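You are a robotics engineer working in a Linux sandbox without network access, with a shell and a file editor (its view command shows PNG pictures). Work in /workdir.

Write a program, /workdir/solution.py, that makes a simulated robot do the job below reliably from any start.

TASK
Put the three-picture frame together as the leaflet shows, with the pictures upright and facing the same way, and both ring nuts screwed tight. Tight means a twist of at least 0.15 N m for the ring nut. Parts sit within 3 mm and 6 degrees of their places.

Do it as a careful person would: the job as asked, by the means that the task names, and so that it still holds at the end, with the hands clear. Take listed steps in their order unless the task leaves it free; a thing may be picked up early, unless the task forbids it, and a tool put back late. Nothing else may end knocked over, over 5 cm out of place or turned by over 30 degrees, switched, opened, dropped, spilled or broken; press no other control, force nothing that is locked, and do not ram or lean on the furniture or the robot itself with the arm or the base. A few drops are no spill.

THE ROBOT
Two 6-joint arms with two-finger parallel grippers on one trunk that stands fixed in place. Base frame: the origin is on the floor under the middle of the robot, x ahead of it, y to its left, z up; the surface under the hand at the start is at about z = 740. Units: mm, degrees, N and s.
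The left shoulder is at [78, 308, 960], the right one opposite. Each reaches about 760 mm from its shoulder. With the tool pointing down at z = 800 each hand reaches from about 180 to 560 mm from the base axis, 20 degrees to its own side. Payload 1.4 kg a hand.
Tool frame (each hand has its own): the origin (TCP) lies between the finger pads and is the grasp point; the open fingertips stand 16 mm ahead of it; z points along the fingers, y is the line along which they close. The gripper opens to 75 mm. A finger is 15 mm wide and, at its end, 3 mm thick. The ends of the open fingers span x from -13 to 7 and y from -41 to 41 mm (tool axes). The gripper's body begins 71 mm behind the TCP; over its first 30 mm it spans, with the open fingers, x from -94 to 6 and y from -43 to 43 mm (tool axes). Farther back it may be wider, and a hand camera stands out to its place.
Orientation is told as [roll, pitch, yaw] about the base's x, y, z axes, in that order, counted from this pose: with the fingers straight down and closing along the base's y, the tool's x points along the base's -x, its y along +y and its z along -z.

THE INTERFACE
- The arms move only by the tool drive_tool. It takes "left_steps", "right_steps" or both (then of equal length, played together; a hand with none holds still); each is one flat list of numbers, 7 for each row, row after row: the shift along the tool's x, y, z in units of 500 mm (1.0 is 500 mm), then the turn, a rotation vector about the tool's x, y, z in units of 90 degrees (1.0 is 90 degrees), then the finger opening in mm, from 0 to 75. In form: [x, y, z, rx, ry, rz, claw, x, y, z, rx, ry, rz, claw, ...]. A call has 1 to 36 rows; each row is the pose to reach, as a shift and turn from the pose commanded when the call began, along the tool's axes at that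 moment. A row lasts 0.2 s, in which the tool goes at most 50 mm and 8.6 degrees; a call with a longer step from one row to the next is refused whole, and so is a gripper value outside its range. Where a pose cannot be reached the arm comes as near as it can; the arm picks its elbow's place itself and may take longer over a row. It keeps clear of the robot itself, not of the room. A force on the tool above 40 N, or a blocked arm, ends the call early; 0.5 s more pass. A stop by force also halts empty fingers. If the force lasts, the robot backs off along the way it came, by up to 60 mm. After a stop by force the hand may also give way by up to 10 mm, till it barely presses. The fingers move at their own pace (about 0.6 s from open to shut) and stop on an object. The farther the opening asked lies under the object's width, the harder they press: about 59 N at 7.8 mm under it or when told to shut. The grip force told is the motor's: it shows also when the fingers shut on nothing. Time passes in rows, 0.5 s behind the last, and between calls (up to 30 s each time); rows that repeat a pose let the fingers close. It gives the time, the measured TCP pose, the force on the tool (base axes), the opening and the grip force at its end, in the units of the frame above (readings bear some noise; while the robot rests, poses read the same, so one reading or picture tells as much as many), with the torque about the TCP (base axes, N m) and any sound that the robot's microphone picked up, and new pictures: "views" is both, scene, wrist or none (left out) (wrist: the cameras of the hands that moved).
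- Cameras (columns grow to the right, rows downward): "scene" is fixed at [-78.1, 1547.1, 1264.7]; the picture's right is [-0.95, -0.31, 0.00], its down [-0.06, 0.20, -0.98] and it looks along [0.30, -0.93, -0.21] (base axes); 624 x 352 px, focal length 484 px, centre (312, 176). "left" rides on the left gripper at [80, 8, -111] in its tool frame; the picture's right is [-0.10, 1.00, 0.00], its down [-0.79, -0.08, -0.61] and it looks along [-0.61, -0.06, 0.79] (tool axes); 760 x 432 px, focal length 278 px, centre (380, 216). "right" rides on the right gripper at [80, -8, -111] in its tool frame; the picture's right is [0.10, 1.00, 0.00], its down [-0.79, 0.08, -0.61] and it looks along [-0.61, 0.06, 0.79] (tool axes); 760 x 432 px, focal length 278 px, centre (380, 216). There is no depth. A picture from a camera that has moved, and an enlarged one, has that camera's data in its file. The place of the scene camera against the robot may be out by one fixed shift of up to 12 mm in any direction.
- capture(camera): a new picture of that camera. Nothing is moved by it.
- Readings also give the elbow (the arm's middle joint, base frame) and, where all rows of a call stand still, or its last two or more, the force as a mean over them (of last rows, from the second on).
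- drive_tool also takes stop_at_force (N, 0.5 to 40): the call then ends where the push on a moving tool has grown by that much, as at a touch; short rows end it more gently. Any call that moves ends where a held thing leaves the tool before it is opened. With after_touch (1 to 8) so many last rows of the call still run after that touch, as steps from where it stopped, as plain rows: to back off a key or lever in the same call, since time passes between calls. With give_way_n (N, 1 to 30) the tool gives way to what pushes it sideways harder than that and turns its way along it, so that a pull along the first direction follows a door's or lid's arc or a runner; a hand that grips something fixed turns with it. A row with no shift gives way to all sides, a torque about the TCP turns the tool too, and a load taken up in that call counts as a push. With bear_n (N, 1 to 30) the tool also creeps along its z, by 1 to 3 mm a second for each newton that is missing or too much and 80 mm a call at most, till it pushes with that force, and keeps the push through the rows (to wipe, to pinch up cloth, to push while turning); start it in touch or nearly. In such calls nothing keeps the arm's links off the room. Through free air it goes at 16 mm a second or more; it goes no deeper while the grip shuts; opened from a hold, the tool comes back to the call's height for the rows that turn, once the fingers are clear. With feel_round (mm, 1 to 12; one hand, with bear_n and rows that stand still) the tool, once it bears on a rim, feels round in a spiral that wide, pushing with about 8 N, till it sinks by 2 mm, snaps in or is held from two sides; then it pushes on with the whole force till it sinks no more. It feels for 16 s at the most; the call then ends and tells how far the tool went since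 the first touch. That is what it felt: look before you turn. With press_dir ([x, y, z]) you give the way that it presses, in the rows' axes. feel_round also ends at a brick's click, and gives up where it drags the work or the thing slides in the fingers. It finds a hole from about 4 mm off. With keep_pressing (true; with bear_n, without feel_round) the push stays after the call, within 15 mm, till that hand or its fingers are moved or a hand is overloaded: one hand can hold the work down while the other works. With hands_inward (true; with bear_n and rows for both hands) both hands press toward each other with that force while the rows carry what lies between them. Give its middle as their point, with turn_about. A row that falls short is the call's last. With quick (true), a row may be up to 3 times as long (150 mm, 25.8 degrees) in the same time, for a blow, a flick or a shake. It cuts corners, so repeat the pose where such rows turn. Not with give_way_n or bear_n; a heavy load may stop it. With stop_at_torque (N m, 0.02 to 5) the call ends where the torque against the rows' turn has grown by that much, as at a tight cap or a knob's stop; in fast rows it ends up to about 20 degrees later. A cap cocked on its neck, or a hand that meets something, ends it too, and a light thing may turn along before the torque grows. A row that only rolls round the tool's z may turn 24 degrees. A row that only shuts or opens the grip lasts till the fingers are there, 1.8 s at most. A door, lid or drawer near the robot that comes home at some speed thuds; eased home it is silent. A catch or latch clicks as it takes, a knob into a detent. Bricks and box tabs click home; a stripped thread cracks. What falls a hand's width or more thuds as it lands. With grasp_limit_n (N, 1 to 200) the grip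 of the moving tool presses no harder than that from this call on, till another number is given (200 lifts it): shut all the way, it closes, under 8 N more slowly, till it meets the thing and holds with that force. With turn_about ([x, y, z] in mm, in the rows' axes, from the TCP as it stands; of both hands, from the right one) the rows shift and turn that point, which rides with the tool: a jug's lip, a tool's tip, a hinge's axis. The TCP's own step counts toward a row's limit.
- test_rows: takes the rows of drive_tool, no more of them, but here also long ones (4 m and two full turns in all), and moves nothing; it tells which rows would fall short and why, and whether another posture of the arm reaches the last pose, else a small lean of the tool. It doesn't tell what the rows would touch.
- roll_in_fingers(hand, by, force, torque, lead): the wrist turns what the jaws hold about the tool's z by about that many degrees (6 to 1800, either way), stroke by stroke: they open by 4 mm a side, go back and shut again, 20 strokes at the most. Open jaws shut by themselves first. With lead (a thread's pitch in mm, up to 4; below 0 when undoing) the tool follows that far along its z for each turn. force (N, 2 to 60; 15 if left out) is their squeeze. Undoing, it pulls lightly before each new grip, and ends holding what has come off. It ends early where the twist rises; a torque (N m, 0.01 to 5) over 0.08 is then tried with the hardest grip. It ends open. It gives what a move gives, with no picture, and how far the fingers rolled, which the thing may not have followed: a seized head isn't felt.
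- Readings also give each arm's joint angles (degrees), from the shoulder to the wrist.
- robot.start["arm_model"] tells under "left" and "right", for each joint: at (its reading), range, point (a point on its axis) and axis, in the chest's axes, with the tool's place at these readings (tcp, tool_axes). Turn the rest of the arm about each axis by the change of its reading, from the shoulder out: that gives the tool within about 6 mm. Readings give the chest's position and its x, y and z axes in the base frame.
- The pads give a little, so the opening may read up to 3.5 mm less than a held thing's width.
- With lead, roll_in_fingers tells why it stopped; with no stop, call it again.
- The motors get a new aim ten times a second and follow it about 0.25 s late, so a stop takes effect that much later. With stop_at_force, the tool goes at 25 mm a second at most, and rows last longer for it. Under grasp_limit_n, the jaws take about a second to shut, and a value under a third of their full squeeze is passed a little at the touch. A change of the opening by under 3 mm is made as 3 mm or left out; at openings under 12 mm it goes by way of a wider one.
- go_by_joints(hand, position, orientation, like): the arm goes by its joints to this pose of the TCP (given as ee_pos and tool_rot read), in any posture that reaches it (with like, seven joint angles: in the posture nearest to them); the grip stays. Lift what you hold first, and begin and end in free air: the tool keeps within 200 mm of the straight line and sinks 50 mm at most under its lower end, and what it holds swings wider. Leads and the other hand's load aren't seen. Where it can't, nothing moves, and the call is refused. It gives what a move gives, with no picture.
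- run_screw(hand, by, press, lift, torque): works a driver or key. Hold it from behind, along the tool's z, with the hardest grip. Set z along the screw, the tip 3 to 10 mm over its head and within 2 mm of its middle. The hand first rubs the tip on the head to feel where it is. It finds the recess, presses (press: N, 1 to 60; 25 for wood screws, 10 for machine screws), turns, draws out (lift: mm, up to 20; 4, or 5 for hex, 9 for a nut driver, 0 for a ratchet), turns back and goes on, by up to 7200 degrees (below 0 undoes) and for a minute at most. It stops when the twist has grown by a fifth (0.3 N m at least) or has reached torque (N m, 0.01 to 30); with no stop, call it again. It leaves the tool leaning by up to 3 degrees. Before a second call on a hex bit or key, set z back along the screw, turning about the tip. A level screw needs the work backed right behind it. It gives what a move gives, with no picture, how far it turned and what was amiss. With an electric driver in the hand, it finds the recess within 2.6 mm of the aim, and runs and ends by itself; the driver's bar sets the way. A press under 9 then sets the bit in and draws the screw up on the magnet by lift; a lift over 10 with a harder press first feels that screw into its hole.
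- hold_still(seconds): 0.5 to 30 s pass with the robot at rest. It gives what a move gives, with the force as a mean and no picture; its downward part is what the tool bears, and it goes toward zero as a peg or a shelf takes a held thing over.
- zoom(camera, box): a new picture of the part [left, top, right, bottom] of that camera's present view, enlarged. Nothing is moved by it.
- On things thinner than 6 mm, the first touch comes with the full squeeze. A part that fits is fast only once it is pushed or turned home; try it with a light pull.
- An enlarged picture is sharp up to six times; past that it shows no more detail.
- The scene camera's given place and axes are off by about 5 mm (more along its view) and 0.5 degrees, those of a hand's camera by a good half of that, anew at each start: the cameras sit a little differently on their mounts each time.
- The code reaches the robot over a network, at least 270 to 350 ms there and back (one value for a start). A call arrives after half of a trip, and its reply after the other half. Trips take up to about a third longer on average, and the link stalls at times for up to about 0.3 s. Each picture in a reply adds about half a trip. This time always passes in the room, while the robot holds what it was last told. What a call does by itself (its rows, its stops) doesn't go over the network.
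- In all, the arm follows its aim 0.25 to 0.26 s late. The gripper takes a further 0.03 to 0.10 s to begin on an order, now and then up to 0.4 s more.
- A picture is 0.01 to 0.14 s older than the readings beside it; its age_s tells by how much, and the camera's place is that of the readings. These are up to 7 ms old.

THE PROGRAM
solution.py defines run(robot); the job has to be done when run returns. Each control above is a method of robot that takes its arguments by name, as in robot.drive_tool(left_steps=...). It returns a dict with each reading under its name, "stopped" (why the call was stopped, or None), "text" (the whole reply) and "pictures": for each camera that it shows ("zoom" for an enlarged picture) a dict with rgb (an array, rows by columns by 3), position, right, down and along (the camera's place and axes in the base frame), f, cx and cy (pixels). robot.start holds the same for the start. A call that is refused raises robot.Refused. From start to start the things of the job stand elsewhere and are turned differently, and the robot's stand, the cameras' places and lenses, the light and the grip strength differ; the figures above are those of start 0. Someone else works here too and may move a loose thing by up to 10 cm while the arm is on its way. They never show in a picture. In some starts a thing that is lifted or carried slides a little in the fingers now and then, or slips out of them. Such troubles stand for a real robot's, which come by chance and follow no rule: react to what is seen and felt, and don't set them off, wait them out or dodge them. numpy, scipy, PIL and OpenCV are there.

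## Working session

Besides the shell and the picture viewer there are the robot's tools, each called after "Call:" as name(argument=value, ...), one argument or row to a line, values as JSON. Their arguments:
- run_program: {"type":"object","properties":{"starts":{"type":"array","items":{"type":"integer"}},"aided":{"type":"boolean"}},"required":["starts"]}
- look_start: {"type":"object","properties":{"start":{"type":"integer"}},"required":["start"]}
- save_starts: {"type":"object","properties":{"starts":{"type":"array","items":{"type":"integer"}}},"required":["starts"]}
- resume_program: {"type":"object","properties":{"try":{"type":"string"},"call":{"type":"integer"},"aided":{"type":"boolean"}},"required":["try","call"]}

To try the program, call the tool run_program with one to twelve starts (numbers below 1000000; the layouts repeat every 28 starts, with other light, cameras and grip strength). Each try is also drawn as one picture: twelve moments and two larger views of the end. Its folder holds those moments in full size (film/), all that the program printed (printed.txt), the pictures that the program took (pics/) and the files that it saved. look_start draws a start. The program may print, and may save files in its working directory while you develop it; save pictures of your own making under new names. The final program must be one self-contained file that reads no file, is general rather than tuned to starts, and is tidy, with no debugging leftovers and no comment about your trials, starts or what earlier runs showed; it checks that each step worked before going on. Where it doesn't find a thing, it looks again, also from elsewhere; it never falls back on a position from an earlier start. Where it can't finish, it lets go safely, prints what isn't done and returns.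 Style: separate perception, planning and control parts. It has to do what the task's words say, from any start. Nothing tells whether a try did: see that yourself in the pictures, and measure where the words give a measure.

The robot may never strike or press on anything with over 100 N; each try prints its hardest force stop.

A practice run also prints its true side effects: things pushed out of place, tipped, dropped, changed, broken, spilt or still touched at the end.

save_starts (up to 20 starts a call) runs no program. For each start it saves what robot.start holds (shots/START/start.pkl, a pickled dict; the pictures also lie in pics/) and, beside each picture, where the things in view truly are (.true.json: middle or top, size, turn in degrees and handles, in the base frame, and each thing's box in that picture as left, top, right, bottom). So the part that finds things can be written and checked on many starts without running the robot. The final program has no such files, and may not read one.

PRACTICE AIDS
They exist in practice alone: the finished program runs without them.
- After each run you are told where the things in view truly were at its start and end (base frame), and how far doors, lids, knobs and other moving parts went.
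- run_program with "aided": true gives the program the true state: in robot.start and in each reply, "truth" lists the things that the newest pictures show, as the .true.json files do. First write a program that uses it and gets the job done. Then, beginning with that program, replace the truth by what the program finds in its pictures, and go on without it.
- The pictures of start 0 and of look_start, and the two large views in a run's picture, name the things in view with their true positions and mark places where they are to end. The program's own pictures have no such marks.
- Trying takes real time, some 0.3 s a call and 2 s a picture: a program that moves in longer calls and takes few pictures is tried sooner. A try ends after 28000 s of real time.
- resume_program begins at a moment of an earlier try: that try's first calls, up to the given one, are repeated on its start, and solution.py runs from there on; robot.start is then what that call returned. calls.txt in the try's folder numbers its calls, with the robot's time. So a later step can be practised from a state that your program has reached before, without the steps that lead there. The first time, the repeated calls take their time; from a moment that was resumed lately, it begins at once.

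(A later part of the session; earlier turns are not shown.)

View /workdir/runs/034_start19/film.png

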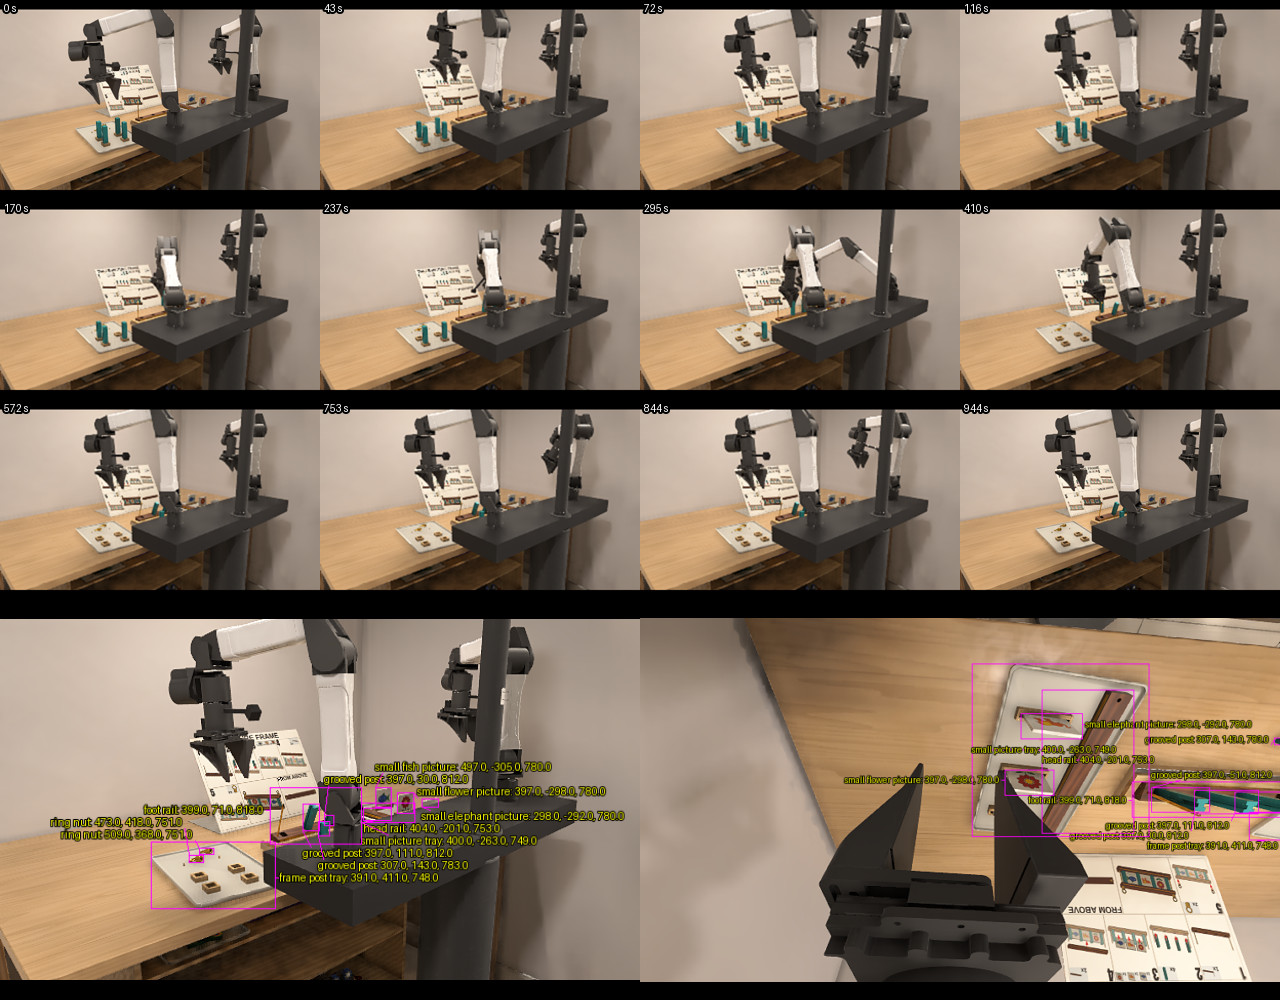

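```bash
cd /workdir; wc -l src/p*.py; cat src/p10_geom.py src/p20_fit.py src/p30_parts.py
```

```text
   226 src/p10_geom.py
   264 src/p20_fit.py
   164 src/p30_parts.py
   114 src/p40_spot.py
   226 src/p50_map.py
   171 src/p60_plan.py
    54 src/p61_grips.py
   160 src/p70_ctrl.py
   203 src/p80_skills.py
   151 src/p85_survey.py
   397 src/p90_job.py
     8 src/p99_run.py
  2138 total
"""Assembles the three-picture frame with two soft arms, guided by the hand cameras.

Units are mm and degrees. A pose is a 4 x 4 matrix, in the base frame unless its name says otherwise; most of the
geometry also takes stacks of poses. A nudge is a six-vector: a shift and a rotation vector along a pose's own axes.
"""
import itertools
from collections import namedtuple
from contextlib import suppress
from dataclasses import dataclass
from functools import cached_property, lru_cache, partial

import cv2
import numpy as np
from scipy.linalg import block_diag
from scipy.spatial.transform import Rotation

# ======================================================================================================================
# Geometry
# ======================================================================================================================

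EX, EY, EZ = np.eye(3)


def pose(p=(0, 0, 0), R=np.eye(3)):
    p, R = np.asarray(p, float), np.asarray(R, float)
    T = np.zeros(np.broadcast_shapes(p.shape[:-1], R.shape[:-2]) + (4, 4))
    T[..., :3, :3], T[..., :3, 3], T[..., 3, 3] = R, p, 1
    return T


def shift(x=0.0, y=0.0, z=0.0):
    return pose(np.stack(np.broadcast_arrays(x, y, z), -1))


def turn(axis, degrees):
    """A pure rotation about the axis 0, 1 or 2."""
    c, s = np.cos(np.radians(degrees)), np.sin(np.radians(degrees))
    i, j = (axis + 1) % 3, (axis + 2) % 3
    T = pose(np.zeros(np.shape(degrees) + (3,)))
    T[..., i, i], T[..., i, j], T[..., j, i], T[..., j, j] = c, -s, s, c
    return T


def inv(T):
    R = np.swapaxes(T[..., :3, :3], -1, -2)
    return pose(-(R @ T[..., :3, 3:])[..., 0], R)


def apply(T, points):
    moved = np.asarray(points, float) @ np.swapaxes(T[..., :3, :3], -1, -2)
    return moved + (T[..., None, :3, 3] if T.ndim > 2 else T[:3, 3])


def nudge(d):
    d = np.asarray(d, float)
    return pose(d[..., :3], Rotation.from_rotvec(d[..., 3:], degrees=True).as_matrix())


def offset(A, B):
    """The nudge that takes A to B."""
    D = inv(A) @ B
    return np.concatenate([D[..., :3, 3], Rotation.from_matrix(D[..., :3, :3]).as_rotvec(degrees=True)], -1)


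def adjoint(T):
    """Turns a nudge of the pose T into the same motion as a nudge of the frame that T is given in."""
    R, p = T[:3, :3], T[:3, 3]
    return np.block([[R, np.radians(np.cross(p, R.T).T)], [np.zeros((3, 3)), R]])


def spread(*sigmas):
    return np.diag(np.square(np.hstack(sigmas).astype(float)))


def unit(v):
    return v / np.maximum(np.linalg.norm(v, axis=-1, keepdims=True), 1e-9)


def tilt_of(T):
    return np.degrees(np.arccos(np.clip(T[..., 2, 2], -1, 1)))


def yaw_of(T):
    return np.degrees(np.arctan2(-T[..., 0, 1], T[..., 1, 1]))


def wrap(degrees, period=360.0):
    return (degrees + period / 2) % period - period / 2


def lattice(*axes):
    return np.stack(np.meshgrid(*axes, indexing="ij"), -1).reshape(-1, len(axes)).astype(float)


def corners_of(box):
    return lattice(*np.transpose(box))


def stack(poses):
    return np.concatenate([np.reshape(T, (-1, 4, 4)) for T in poses])


def stepped(poses, mm, degrees):
    """The straight legs that lead on from the first pose through the others, in steps no longer than these."""
    legs = offset(poses[:-1], poses[1:])
    counts = (np.linalg.norm(legs.reshape(-1, 2, 3), axis=2) / (mm, degrees)).max(1).astype(int) + 1
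    return stack([start @ nudge(np.outer(np.arange(1, n + 1) / n, leg)) for start, leg, n in zip(poses, legs, counts)])


# ======================================================================================================================
# The robot's build
# ======================================================================================================================

SENSE = {"left": -1, "right": 1}
FINGERS_DOWN = turn(1, 180)
JOINT_AXES = (2, 1, 1, 1, 0, 2)
JOINT_ZEROS = np.array([0, 0, 90, 90, 90, 0])
JOINT_PLACES = np.array([(0, 0, 0), (20, 0, 0), (0, 0, 264), (245, 0, 60), (0, 0, -74), (0, 0, 0)], float)
JOINT_RANGES = np.array([(-140, -80, 26, -83, 8, -112), (165, 110, 168, 83, 172, 112)], float)
FLANGE = shift(-44, 0, -166.3) @ FINGERS_DOWN
LINK_WEIGHTS = np.array([0, 11.8, 9.8, 4.4, 3.9, 6.9])
LINK_MIDDLES = np.array([(0, 0, 0), (0, 0, 132), (125, 0, 55), (20, 0, -50), (0, 0, -35), (-10, 0, -70)], float)
WIDEST = 75.0


def shoulder(side):
    return np.array([60.0, -300.0 * SENSE[side], 960.0])


def joint_senses(side):
    s = SENSE[side]
    return np.array([s, 1, 1, 1, -s, -s])


def joint_turns(side, q):
    angles = (np.asarray(q, float) - JOINT_ZEROS) * joint_senses(side)
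    return [turn(axis, angles[..., k]) for k, axis in enumerate(JOINT_AXES)]


def links(side, q, seats=pose(JOINT_PLACES)):
    """The poses of the six joints and, last, of the tool; `seats` tells how each joint sits on the one before."""
    poses = [pose(shoulder(side))]
    for seat, rotation in zip(seats, joint_turns(side, q)):
        poses.append(poses[-1] @ seat @ rotation)
    return np.stack(poses[1:] + [poses[-1] @ FLANGE], -3)


def tool_at(side, q):
    return links(side, q)[..., 6, :, :]


def joints_for(side, T, loosely=False):
    """The joint angles, elbow up, that give the tool this pose. Where there are none within the ranges: NaN, or
    with `loosely` some that come near it."""
    wrist = T @ inv(FLANGE)
    x, y, z = np.moveaxis(wrist[..., :3, 3] - shoulder(side), -1, 0)
    azimuth = np.degrees(np.arctan2(y, x))
    R = turn(2, -azimuth) @ wrist
    pitch = np.arctan2(R[..., 0, 2], R[..., 2, 2])
    out, up = np.hypot(x, y) - 20 + 74 * np.sin(pitch), z + 74 * np.cos(pitch)
    upper, fore = 264, np.hypot(245, 60)
    bend = (out ** 2 + up ** 2 - upper ** 2 - fore ** 2) / (2 * upper * fore)
    bend = np.arccos(np.clip(bend, -1, 1))
    lift = np.arctan2(out, up) - np.arctan2(fore * np.sin(bend), upper + fore * np.cos(bend))
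    elbow = bend + np.arctan2(60, 245)
    angles = np.stack([np.radians(azimuth), lift, elbow - np.pi / 2, pitch + np.pi / 2 - lift - elbow,
                       np.arcsin(np.clip(-R[..., 1, 2], -1, 1)), np.arctan2(R[..., 1, 0], R[..., 1, 1])], -1)
    q = np.degrees(angles) * joint_senses(side) + JOINT_ZEROS
    allowed = np.all((q >= JOINT_RANGES[0]) & (q <= JOINT_RANGES[1]), -1)
    return np.where(allowed[..., None] | loosely, q, np.nan)


def joint_jacobian(side, q):
    """The nudge of the tool for one degree of each joint."""
    poses = links(side, q)
    return np.stack([adjoint(inv(poses[6]) @ poses[k])[:, 3 + axis] for k, axis in enumerate(JOINT_AXES)], 1) * joint_senses(side)


def weight_torques(side, q):
    """Roughly the torques, in N m, with which the arm's own weight loads its joints."""
    poses = links(side, q)[..., :6, :3, :]
    middles = (poses[..., :3] @ LINK_MIDDLES[..., None])[..., 0] + poses[..., 3]
    torques = []
    for k, axis in enumerate(JOINT_AXES):
        lever = ((middles[..., k:, :] - poses[..., k:k + 1, :, 3]) * LINK_WEIGHTS[k:, None]).sum(-2) / 1000
        torques.append((np.cross(lever, -EZ) * poses[..., k, :, axis]).sum(-1))
    return np.stack(torques, -1) * joint_senses(side)


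def camera_mount(side):
    """The hand camera's drawn pose on the tool; its axes are the picture's right, its down and the way it looks."""
    s = -SENSE[side]
    axes = np.array([[-0.0975 * s, 0.995, 0], [-0.786, -0.077 * s, -0.613], [-0.61, -0.06 * s, 0.79]]).T
    return pose((80, 8 * s, -111), Rotation.from_matrix(axes).as_matrix())


def finger_section(z):
    """A finger's far end along the tool's x, and its thickness, at this height along the tool's z."""
    return np.interp(z, (-56, -44, -28, -8, 16), (-94, -94, -52, -30, -7)), np.interp(z, (-56, -20, -8, 16), (25, 10, 6.5, 3))


def gripper_boxes(opening):
    """Boxes in the tool frame that enclose the hand, apart from its camera."""
    boxes = [((-94, -max(43, opening / 2 + 25), -101), (7, max(43, opening / 2 + 25), -50)), ((-82, -38, -200), (-6, 38, -101))]
    levels = (16, 12, 8, 4, 0, -6, -12, -20, -28, -36, -50)
    for front, back in zip(levels, levels[1:]):
        far, thickness = finger_section(back)
        boxes += [((far, opening / 2, back), (7, opening / 2 + thickness, front)),
                  ((far, -opening / 2 - thickness, back), (7, -opening / 2, front))]
    return np.array(boxes, float)


@lru_cache(maxsize=32)
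def gripper_balls(opening):
    """Balls (x, y, z, radius) in the tool frame that stand for the whole hand in clearance checks."""
    balls = []
    for z in (16, 12, 8, 4, 0, -5, -10, -16, -22, -28, -34, -39, -44, -50):
        far, thickness = finger_section(z)
        across = (far, 7) if z < 16 else (far, -2.5, 2.5, 7)
        balls += [(x, s * y, z, 0) for x in across for y in (opening / 2, opening / 2 + thickness) for s in (-1, 1)]
    balls += [(x, y, z, 8) for x in np.linspace(-88, 0, 7) for y in np.linspace(-37, 37, 6) for z in (-60, -90)]
    balls += [(x, 0, -122, r) for x, r in ((88, 22), (60, 16), (35, 16), (10, 16))]
    balls += [(-44, 0, -120, 36), (-44, 0, -166, 48), (-44, 0, -215, 48)]
    return np.array(balls, float)


# ======================================================================================================================
# Perception: fitting the outlines of known shapes to pictures
# ======================================================================================================================

# The way in which the colour changes on leaving a thing across its edge. ANY has no fixed way; NONE is not used.
NONE, ANY, DARK, TEAL, BRASS, GOLD, PALE, INK = range(-1, 7)
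TINTS = np.array([[0, 0, 0], [0.4, 0.4, 0.2], [0.7, -0.28, -0.28], [-0.25, -0.25, 0.8], [-0.5, -0.5, 0.3],
                  [-0.15, -0.3, -0.55], [0.25, 0.35, 0.4]], np.float32)
OPPONENT = np.array([[1 / 3, 0.8, 0.4], [1 / 3, -0.8, 0.4], [1 / 3, 0.0, -0.8]], np.float32)


class Shot:
    """One picture, whole or enlarged, with the pixel maths of its camera."""

    def __init__(self, picture):
        self.rgb = np.asarray(picture["rgb"])[..., :3]
        self.f = float(picture["f"])
        self.centre = np.array([picture["cx"], picture["cy"]], float) - 0.5
        self.size = np.array(self.rgb.shape[1::-1], float)
        self.smooth = cv2.GaussianBlur(self.rgb.astype(np.float32), (0, 0), 0.7)
        self._edge_maps = {}

    def project(self, points):
        return self.f * points[..., :2] / np.maximum(points[..., 2:], 1.0) + self.centre

    def rays(self, pixels):
        pixels = np.asarray(pixels, float)
        return np.concatenate([(pixels - self.centre) / self.f, np.ones(pixels.shape[:-1] + (1,))], -1)

    def inside(self, pixels, margin=0.0):
        return np.all((pixels >= margin) & (pixels <= self.size - 1 - margin), axis=-1)

    def lookup(self, image, pixels):
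        u = np.rint(np.clip(pixels, 0, self.size - 1)).astype(int)
        return image[u[..., 1], u[..., 0]]

    def edge_maps(self, tint, blur):
        """For twelve outward directions: how well an edge of this tint is supported within `blur` pixels."""
        if (tint, 0) not in self._edge_maps:
            image = cv2.GaussianBlur(self.smooth, (0, 0), 0.7)
            value = image.mean(2) if tint == ANY else image @ TINTS[tint]
            gx, gy = (cv2.Sobel(value, cv2.CV_32F, i, 1 - i, scale=0.125) for i in (1, 0))
            size = np.hypot(gx, gy) + 1e-6
            contrast = (size / (cv2.blur(image.mean(2), (7, 7)) + 25)) ** 2
            strength = 255 * contrast / (contrast + 0.035 ** 2)
            maps = []
            for angle in np.arange(12, dtype=np.float32) * np.float32(np.pi / 6):
                agree = (gx * np.cos(angle) + gy * np.sin(angle)) / size
                agree = np.square(agree if tint == ANY else np.maximum(agree, 0))
                maps.append((strength * agree * agree * agree).astype(np.uint8))
            self._edge_maps[tint, 0] = maps
        if (tint, blur) not in self._edge_maps:
            reach = np.ones((blur | 1, blur | 1), np.uint8)
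            self._edge_maps[tint, blur] = np.array([cv2.GaussianBlur(cv2.dilate(m, reach), (0, 0), blur / 2)
                                                    for m in self._edge_maps[tint, 0]])
        return self._edge_maps[tint, blur]


class Shape:
    """Straight edges and cylinders that show in a picture, and the boxes that hide what lies behind them.
    No picture tells the shape's pose better than to `mm` and `degrees`."""

    def __init__(self, mm=0.08, degrees=0.08):
        self.edges, self.cylinders, self.boxes = [], [], np.zeros((0, 2, 3))
        self.error = spread([mm] * 3, [degrees] * 3)

    def ridge(self, a, b, face, other, tint, crease=NONE):
        """A convex edge between two faces; `crease` is its tint where both of them show."""
        self.edges.append((np.array([a, b], float), np.array([face, other], float), tint, crease, False))

    def mark(self, a, b, face, outward, tint):
        """A border within one face, or of a face whose neighbour does not matter."""
        self.edges.append((np.array([a, b], float), np.array([face, outward], float), tint, tint, True))

    def patch(self, corners, face, tint):
        """The border of a patch whose corners run counter-clockwise about the normal of its face."""
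        for a, b in zip(corners, np.roll(corners, -1, 0)):
            self.mark(a, b, face, np.cross(b - a, face), tint)

    def loft(self, rings, tint, crease=NONE):
        """A body through counter-clockwise rings of corners, from the lowest ring to the highest."""
        rings = np.asarray(rings, float)
        ahead = np.roll(rings, -1, 1)
        sides = unit(np.cross((ahead - rings)[:-1], np.diff(rings, axis=0)))
        faces = np.concatenate([np.broadcast_to(-EZ, rings[:1].shape), sides, np.broadcast_to(EZ, rings[:1].shape)])
        for level, k in np.ndindex(*rings.shape[:2]):
            self.ridge(rings[level, k], ahead[level, k], faces[level, k], faces[level + 1, k], tint, crease)
            if level < len(sides) and np.cross(sides[level, k - 1], sides[level, k])[2] > 0:
                self.ridge(rings[level, k], rings[level + 1, k], sides[level, k - 1], sides[level, k], tint, crease)

    def cylinder(self, a, b, radius, tint):
        self.cylinders.append((np.array([a, b], float), radius, tint))

    def solid(self, low, high):
        self.boxes = np.concatenate([self.boxes, [[low, high]]])

    @cached_property
    def _edge_table(self):
        return [np.array(column) for column in zip(*self.edges)]

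    def outline(self, eye):
        """The edges seen from this point: their ends, ordered so that the outside lies to the left, and their tints."""
        ends, faces, tints, creases, flat = self._edge_table
        facing = np.einsum("nfi,ni->nf", faces, unit(eye - ends.mean(1)))
< truncated lines 345-377 >
...e(inv(seen)[:3, 3])
    rays = unit(apply(seen, ends))
    span = shot.f * np.linalg.norm(np.cross(rays[:, 0], rays[:, 1]), axis=1)
    counts = np.where(span > 3, np.minimum(span // length + 1, 200), 0).astype(int)
    edge = np.repeat(np.arange(len(ends)), counts)
    index = np.arange(len(edge)) - np.repeat(np.cumsum(counts) - counts, counts)
    trim = np.minimum(0.2, (1.5 + shot.f / 600) / span[edge])[:, None]
    along = trim + (1 - 2 * trim) * (index[:, None] + (0, 1)) / counts[edge, None]
    pieces = ends[edge, :1] + along[..., None] * (ends[edge, 1:] - ends[edge, :1])
    points = apply(seen, pieces.reshape(-1, 3))
    good = (points[:, 2] > 20) & shot.inside(shot.project(points), 3)
    good[good] = ~hidden(points[good], [(seen, shape.boxes, -0.4)] + blockers)
    good = good.reshape(-1, 2).all(1)
    return pieces[good], tints[edge[good]]


def outward(ends):
    return unit(ends[..., 1, :] - ends[..., 0, :]) @ np.array([[0.0, -1.0], [1.0, 0.0]])


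def pixel_jacobian(shot, seen, points, normals):
    """Pixels that each point moves along its normal for a unit nudge of the shape."""
    c = apply(seen, points)
    pull = shot.f / c[:, 2:] * np.c_[normals, -(normals * c[:, :2]).sum(1) / c[:, 2]] @ seen[:3, :3]
    return np.c_[pull, np.radians(np.cross(points, pull))]


def edge_candidates(shot, ends, tints, reach, count=4):
    """The strongest edges across each piece: their outward distances from it in pixels and their strengths."""
    along = np.linspace(0, 1, 10)[None, :, None, None]
    across = np.arange(-reach - 2, reach + 2.01, 0.5)
    grid = (ends[:, None, None, 0] * (1 - along) + ends[:, None, None, 1] * along
            + across[:, None] * outward(ends)[:, None, None])
    flat = grid.reshape(-1, len(across), 2).astype(np.float32)
    strip = cv2.remap(shot.smooth, flat[..., 0], flat[..., 1], cv2.INTER_CUBIC, borderMode=cv2.BORDER_REPLICATE)
    profile = strip.reshape(len(ends), 10, -1, 3).mean(1)
    profile = cv2.GaussianBlur(profile, (0, 1), sigmaX=1.0 if shot.f < 500 else 2.0, borderType=cv2.BORDER_REPLICATE)
    change = profile[:, 2:] - profile[:, :-2]
    slope = np.where(tints[:, None] == ANY, np.linalg.norm(change @ OPPONENT, axis=2),
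                     np.einsum("nwc,nc->nw", change, TINTS[tints]))
    left, mid, right = slope[:, :-2], slope[:, 1:-1], slope[:, 2:]
    size = np.where((mid > left) & (mid >= right) & (mid > 0), mid / (profile[:, 2:-2].mean(2) + 25), 0)
    where = across[2:-2] + 0.25 * (left - right) / np.minimum(left - 2 * mid + right, -1e-6)
    best = np.argsort(-size, axis=1)[:, :count]
    size = np.take_along_axis(size, best, 1)
    return np.where(size > 0, np.take_along_axis(where, best, 1), 0), size ** 2 / (size ** 2 + 0.022 ** 2)


class Fit:
    """A shape's pose in the camera, the information (inverse covariance) that the picture gave about it,
    the share of its outline that was found, and the number of pieces in that outline."""

    def __init__(self, seen, information=np.zeros((6, 6)), support=0.0, pieces=0):
        self.seen, self.information, self.support, self.pieces = seen, information, support, pieces


def refine(shape, seen, shot, blockers, doubt, prior, slack=(1.6, 0.8, 0.5)):
    """Pulls the outline onto the edges nearby. `doubt` is the covariance of the pose `prior`; `slack` tells
    how far off, in mm, edges are looked for in each round."""
    stiffness = np.linalg.inv(doubt)
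    fit = Fit(seen)
    for give in slack:
        pieces, tints = visible_pieces(shape, seen, shot, blockers)
        if len(pieces) < 3:
            return Fit(seen)
        ends = shot.project(apply(seen, pieces))
        per_mm = shot.f / apply(seen, pieces.mean(1))[:, 2]
        where, strength = edge_candidates(shot, ends, tints, int(np.clip(2.5 * give * np.median(per_mm), 3, 40)))
        J = pixel_jacobian(shot, seen, pieces.mean(1), outward(ends))
        noise = 1.5 * np.hypot(0.35, 0.08 * per_mm)
        home, step = offset(seen, prior), np.zeros(6)
        for part in np.linspace(0, 1, 10):
            sigma = (np.maximum(give * per_mm, noise) ** (1 - part) * noise ** part)[:, None]
            weight = strength * np.exp(-0.5 * ((where - (J @ step)[:, None]) / sigma) ** 2)
            weight /= weight.sum(1, keepdims=True) + 0.15
            scaled = weight * (1.5 / sigma) ** 2
            information = J.T @ (scaled.sum(1)[:, None] * J)
            step = np.linalg.solve(information + stiffness, J.T @ (scaled * where).sum(1) + stiffness @ home)
        seen = seen @ nudge(step)
        fit = Fit(seen, information, float(weight.sum(1).mean() / 0.87), len(J))
    return fit


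def search(shape, seen, shot, blockers, doubt, blurs, tries=600):
    """Random search, within the covariance `doubt`, for the pose whose outline lies best on edges."""
    rng = np.random.default_rng(0)
    stiffness = np.linalg.inv(doubt)
    steps = rng.multivariate_normal(np.zeros(6), doubt, 4 * tries)
    best = seen
    for blur in blurs:
        pieces, tints = visible_pieces(shape, best, shot, blockers, 10)
        if len(pieces) < 4:
            break
        keep = np.unique(np.linspace(0, len(pieces) - 1, 130).astype(int))
        pieces, tints = pieces[keep], tints[keep]
        ends = shot.project(apply(seen @ nudge(steps), pieces.reshape(-1, 3))).reshape(len(steps), -1, 2, 2)
        normals, middle = outward(ends), ends.mean(2)
        direction = np.rint(np.arctan2(normals[..., 1], normals[..., 0]) * 6 / np.pi).astype(int) % 12
        u = np.rint(np.clip(middle, 0, shot.size - 1)).astype(int)
        hits = np.zeros(direction.shape)
        for tint in np.unique(tints):
            k = tints == tint
            hits[:, k] = shot.edge_maps(tint, blur)[direction[:, k], u[:, k, 1], u[:, k, 0]] / 255
        score = np.where(shot.inside(middle), hits, 0.25).mean(1) - 0.004 * np.einsum("ni,ij,nj->n", steps, stiffness, steps)
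        elite = steps[np.argsort(-score)[:30]]
        scatter = rng.multivariate_normal(np.zeros(6), 0.5 * np.cov(elite.T) + 1e-3 * doubt, tries)
        steps = np.r_[elite, elite[(30 * rng.random(tries) ** 2).astype(int)] + scatter * rng.choice([0.3, 1.0], (tries, 1))]
        best = seen @ nudge(elite[0])
    return best


def fit_shape(shape, expected, shot, blockers, doubt):
    """The best fit near the expected pose; a search comes first where the outline may lie far from it."""
    pieces, _ = visible_pieces(shape, expected, shot, blockers)
    if len(pieces) < 4:
        return Fit(expected)
    J = pixel_jacobian(shot, expected, pieces.mean(1), outward(shot.project(apply(expected, pieces))))
    pixels = np.sqrt(np.einsum("ni,ij,nj->n", J, doubt, J).mean())
    loose = pixels * apply(expected, pieces.mean(1))[:, 2].mean() / shot.f > 0.6
    fit = refine(shape, expected, shot, blockers, doubt, expected, (1.6, 0.8, 0.5) if loose else (0.8, 0.5))
    if loose or fit.support < 0.7:
        blurs = (25, 15, 15, 9, 9, 5, 5, 3) if pixels > 20 else (15, 9, 9, 5, 5, 3) if pixels > 6 else (9, 5, 5, 3)
        other = refine(shape, search(shape, expected, shot, blockers, 1.5 * doubt, blurs), shot, blockers, doubt, expected)
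        if other.support > fit.support + 0.02 and other.pieces > 0.5 * fit.pieces:
            return other
    return fit


# ======================================================================================================================
# The things of the job. Seen from the robot, x runs through the finished frame, y along it and z up.
# ======================================================================================================================

D = dict(rod=141.1, r=2.17, s1=40.57, s2=121.6, sx=10.35, sy=9.3, w=17.0, bz=-2.0, hz=-10.0, hin=17.6,
         px=10, py=8.95, gd=4.1, gw=3.35, pb=0.5, cw=35, ct=2.5, cb=0.5, hw=17, hl=150, hh=16, hr=3.4, hy=141.2, hb=12.2,
         nr=7.95, nh=13.95, nc=0.75, nz=25.2, nR=10.0, nt=2.03, nb=3.0, fx=6.3, fz=15.1, f2=-5.2, f3=-24.9, t1=3.12, t2=8.06)
TABLE = 740.0
FLOOR_GIVE = 4.5
RAIL_TOP = 777.0
SOCKET_DEPTH = 10.0
SOCKETS = (-121.6, -40.55, 40.55, 121.6)
ROD = 141.1
ROD_TOP = 96.0
HEAD_SEAT, HEAD_TOP = 70.8, 86.8
THREAD_START = 91.2
THREAD_PITCH = 0.8


def ring_of(points, z):
    return np.c_[points, np.full(len(points), z)]


def rectangle(x, y):
    return np.array([(x, -y), (x, y), (-x, y), (-x, -y)], float)


def circle(radius, count=24):
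    angles = np.arange(count) * 2 * np.pi / count
    return radius * np.c_[np.cos(angles), np.sin(angles)]


def finger_shape(opening, D=D):
    shape = Shape()
    for s in (-1, 1):
        y = s * opening / 2
        shape.mark((D["fx"], y, D["fz"]), (D["f2"], y, D["fz"]), -EZ, -s * EY, DARK)
        shape.mark((D["f2"], y, D["fz"]), (D["f3"], y, -8.9), EX, -s * EY, DARK)
        shape.mark((D["fx"], y + s * D["t1"], 13.1), (D["fx"], y + s * D["t2"], -14.9), EX, s * EY, DARK)
        shape.mark((D["fx"], y, D["fz"]), (D["fx"], y + s * 3, D["fz"]), EX, EZ, DARK)
    return shape


def foot_shape(D=D):
    """The foot rail in its holder, from the middle of its top face."""
    shape, w = Shape(), D["w"]
    shape.solid((-w, -150, -20), (w, 150, 0))
    for s in (-1, 1):
        shape.ridge((s * w, -150, 0), (s * w, 150, 0), EZ, s * EX, DARK)
        shape.ridge((-w, s * 149.8, 0), (w, s * 149.8, 0), EZ, s * EY, DARK, ANY)
        shape.mark((s * w, -140, D["bz"]), (s * w, 140, D["bz"]), s * EX, EZ, GOLD)
        shape.mark((s * D["hin"], -148, D["hz"]), (s * D["hin"], 148, D["hz"]), s * EX, -EZ, DARK)
        shape.cylinder((0, s * D["rod"], 3), (0, s * D["rod"], 81), D["r"], BRASS)
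        shape.cylinder((0, s * D["rod"], 84), (0, s * D["rod"], 93), 2.4, BRASS)
        shape.solid((-1.8, s * ROD - 1.8, 0), (1.8, s * ROD + 1.8, ROD_TOP))
    for y in (-D["s2"], -D["s1"], D["s1"], D["s2"]):
        shape.patch(ring_of(rectangle(D["sx"], D["sy"]) + (0, y), 0), EZ, DARK)
    return shape


def post_shape(D=D):
    """A post from the middle of its lower end; the grooves face along y."""
    def section(inset):
        x, y, slot, floor = D["px"] - inset, D["py"] - inset, D["gw"] + inset, D["py"] - D["gd"] - inset
        half = np.array([(x, y), (slot, y), (slot, floor), (-slot, floor), (-slot, y), (-x, y)])
        return np.r_[half, -half]
    shape = Shape()
    shape.loft([ring_of(section(0), 0), ring_of(section(0), 86)], TEAL, ANY)
    shape.solid((D["gw"], -D["py"], 0), (D["px"], D["py"], 86))
    shape.solid((-D["px"], -D["py"], 0), (-D["gw"], D["py"], 86))
    shape.solid((-D["px"], D["gd"] - D["py"], 0), (D["px"], D["py"] - D["gd"], 86))
    return shape


def card_shape(D=D):
    """A picture from the middle of its lower edge; it faces along -x."""
    shape = Shape()
    shape.loft([ring_of(rectangle(D["ct"], D["cw"]), z) for z in (0, 70)], ANY, ANY)
    shape.solid((-2.5, -35, 0), (2.5, 35, 70))
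    return shape


def head_shape(D=D):
    """The head rail from the middle of its underside."""
    shape = Shape()
    shape.loft([ring_of(rectangle(D["hw"], D["hl"]), z) for z in (0, D["hh"])], DARK, ANY)
    shape.solid((-17, -150, 0), (17, 150, 16))
    for s in (-1, 1):
        shape.patch(ring_of(circle(D["hr"], 10) + (0, s * D["hy"]), D["hh"]), EZ, DARK)
        shape.mark((s * D["hw"], -140, D["hb"]), (s * D["hw"], 140, D["hb"]), s * EX, EZ, GOLD)
    return shape


def nut_shape(D=D):
    """A ring nut from the middle of its seating face; one looks through its ring along x."""
    shape, r, c, h = Shape(), D["nr"], D["nc"], D["nh"]
    shape.loft([ring_of(circle(radius), z) for radius, z in ((r - c, 0), (r, c), (r, h - c), (r - c, h))], BRASS)
    for box in ((5.4, 5.4), (7.1, 2.8), (2.8, 7.1)):
        shape.solid((-box[0], -box[1], 0), (box[0], box[1], h))
    ring = np.c_[np.zeros(12), circle(D["nR"], 12) + (0, D["nz"])]
    for a, b in zip(ring, np.roll(ring, -1, 0)):
        if a[2] + b[2] > 2 * D["nz"] - 17.5:
            shape.cylinder(a, b, D["nt"], BRASS)
    return shape


def tray_shape():
    """A tray from the middle of its underside."""
    shape = Shape(1.5, 0.5)
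    shape.loft([ring_of(rectangle(161, 101), 0), ring_of(rectangle(165, 105), 11)], PALE)
    return shape


def leaflet_shape():
    """The leaflet, which stands like a tent, from the middle of the table under it."""
    shape = Shape(2.0, 0.7)
    corners = np.array([(-96, 210, 0), (-96, -210, 0), (37, -210, 265), (37, 210, 265)], float)
    face = unit(np.array([-265.0, 0, 133]))
    for a, b in ((0, 1), (1, 2), (3, 0)):
        shape.mark(corners[a], corners[b], face, np.cross(corners[b] - corners[a], face), PALE)
    return shape


class Kind:
    """What things of one sort share: outline, boxes that hide (screen) and boxes to keep clear of (bounds)."""

    def __init__(self, name, shape, bounds):
        self.name, self.shape, self.bounds = name, shape, np.array(bounds, float)
        self.screen = shape.boxes if shape and len(shape.boxes) else self.bounds
        low, high = self.bounds[:, 0].min(0), self.bounds[:, 1].max(0)
        self.middle, self.size = (low + high) / 2, (high - low).max()

    @cached_property
    def balls(self):
        """Points along the edges of the bounds, and balls (x, y, z, radius) that fill them."""
        balls = []
        for low, high in self.bounds:
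            radius = (high - low).min() / 2
            steps = [np.linspace(a + radius, b - radius, int(np.ceil((b - a - 2 * radius) / 9)) + 1) for a, b in zip(low, high)]
            balls.append(ring_of(list(itertools.product(*steps)), radius))
            balls += [ring_of(np.linspace(a, b, int(np.abs(a - b).sum() / 14) + 2), 0)
                      for a, b in itertools.combinations(corners_of((low, high)), 2) if np.count_nonzero(a - b) == 1]
        return np.unique(np.concatenate(balls), axis=0)


FOOT = Kind("foot rail", foot_shape(), [((-17, -150, -20), (17, 150, 0))] + [((-2.2, y - 2.2, 0), (2.2, y + 2.2, ROD_TOP)) for y in (-ROD, ROD)])
HOLDER = Kind("holder", None, [((-40, -167, -37), (40, 167, -11))])
POST = Kind("post", post_shape(), [((-10, -9, 0), (10, 9, 86))])
CARD = Kind("picture", card_shape(), [((-2.5, -35, 0), (2.5, 35, 70))])
HEAD = Kind("head rail", head_shape(), [((-17, -150, 0), (17, 150, 16))])
NUT = Kind("ring nut", nut_shape(), [((-8, -8, 0), (8, 8, 14)), ((-2, -12, 14), (2, 12, 37))])
COLLAR = Kind("collar", None, [((-17, -16, -3), (17, 16, 13))])
STAND = Kind("picture stand", None, [((-10.5, -43, -3), (10.5, 43, 15))])
TRAY = Kind("tray", tray_shape(), [((-165, -105, 0), (165, 105, 5 - FLOOR_GIVE))]
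            + [((x - 3, -105, 0), (x + 3, 105, 12 - FLOOR_GIVE)) for x in (-162, 162)]
            + [((-165, y - 3, 0), (165, y + 3, 12 - FLOOR_GIVE)) for y in (-102, 102)])
PEG = Kind("peg", None, [((-2, -2, 0), (2, 2, 10))])
LEAFLET = Kind("leaflet", leaflet_shape(), [((-96 + 16 * k, -210, 0), (96, 210, 33 * (k + 1))) for k in range(8)])

SUPPORTS = {FOOT: HOLDER, POST: COLLAR, CARD: STAND}
RING = np.array([0, 0, 25.2])
LYING = shift(z=11.15) @ turn(1, 105)
```

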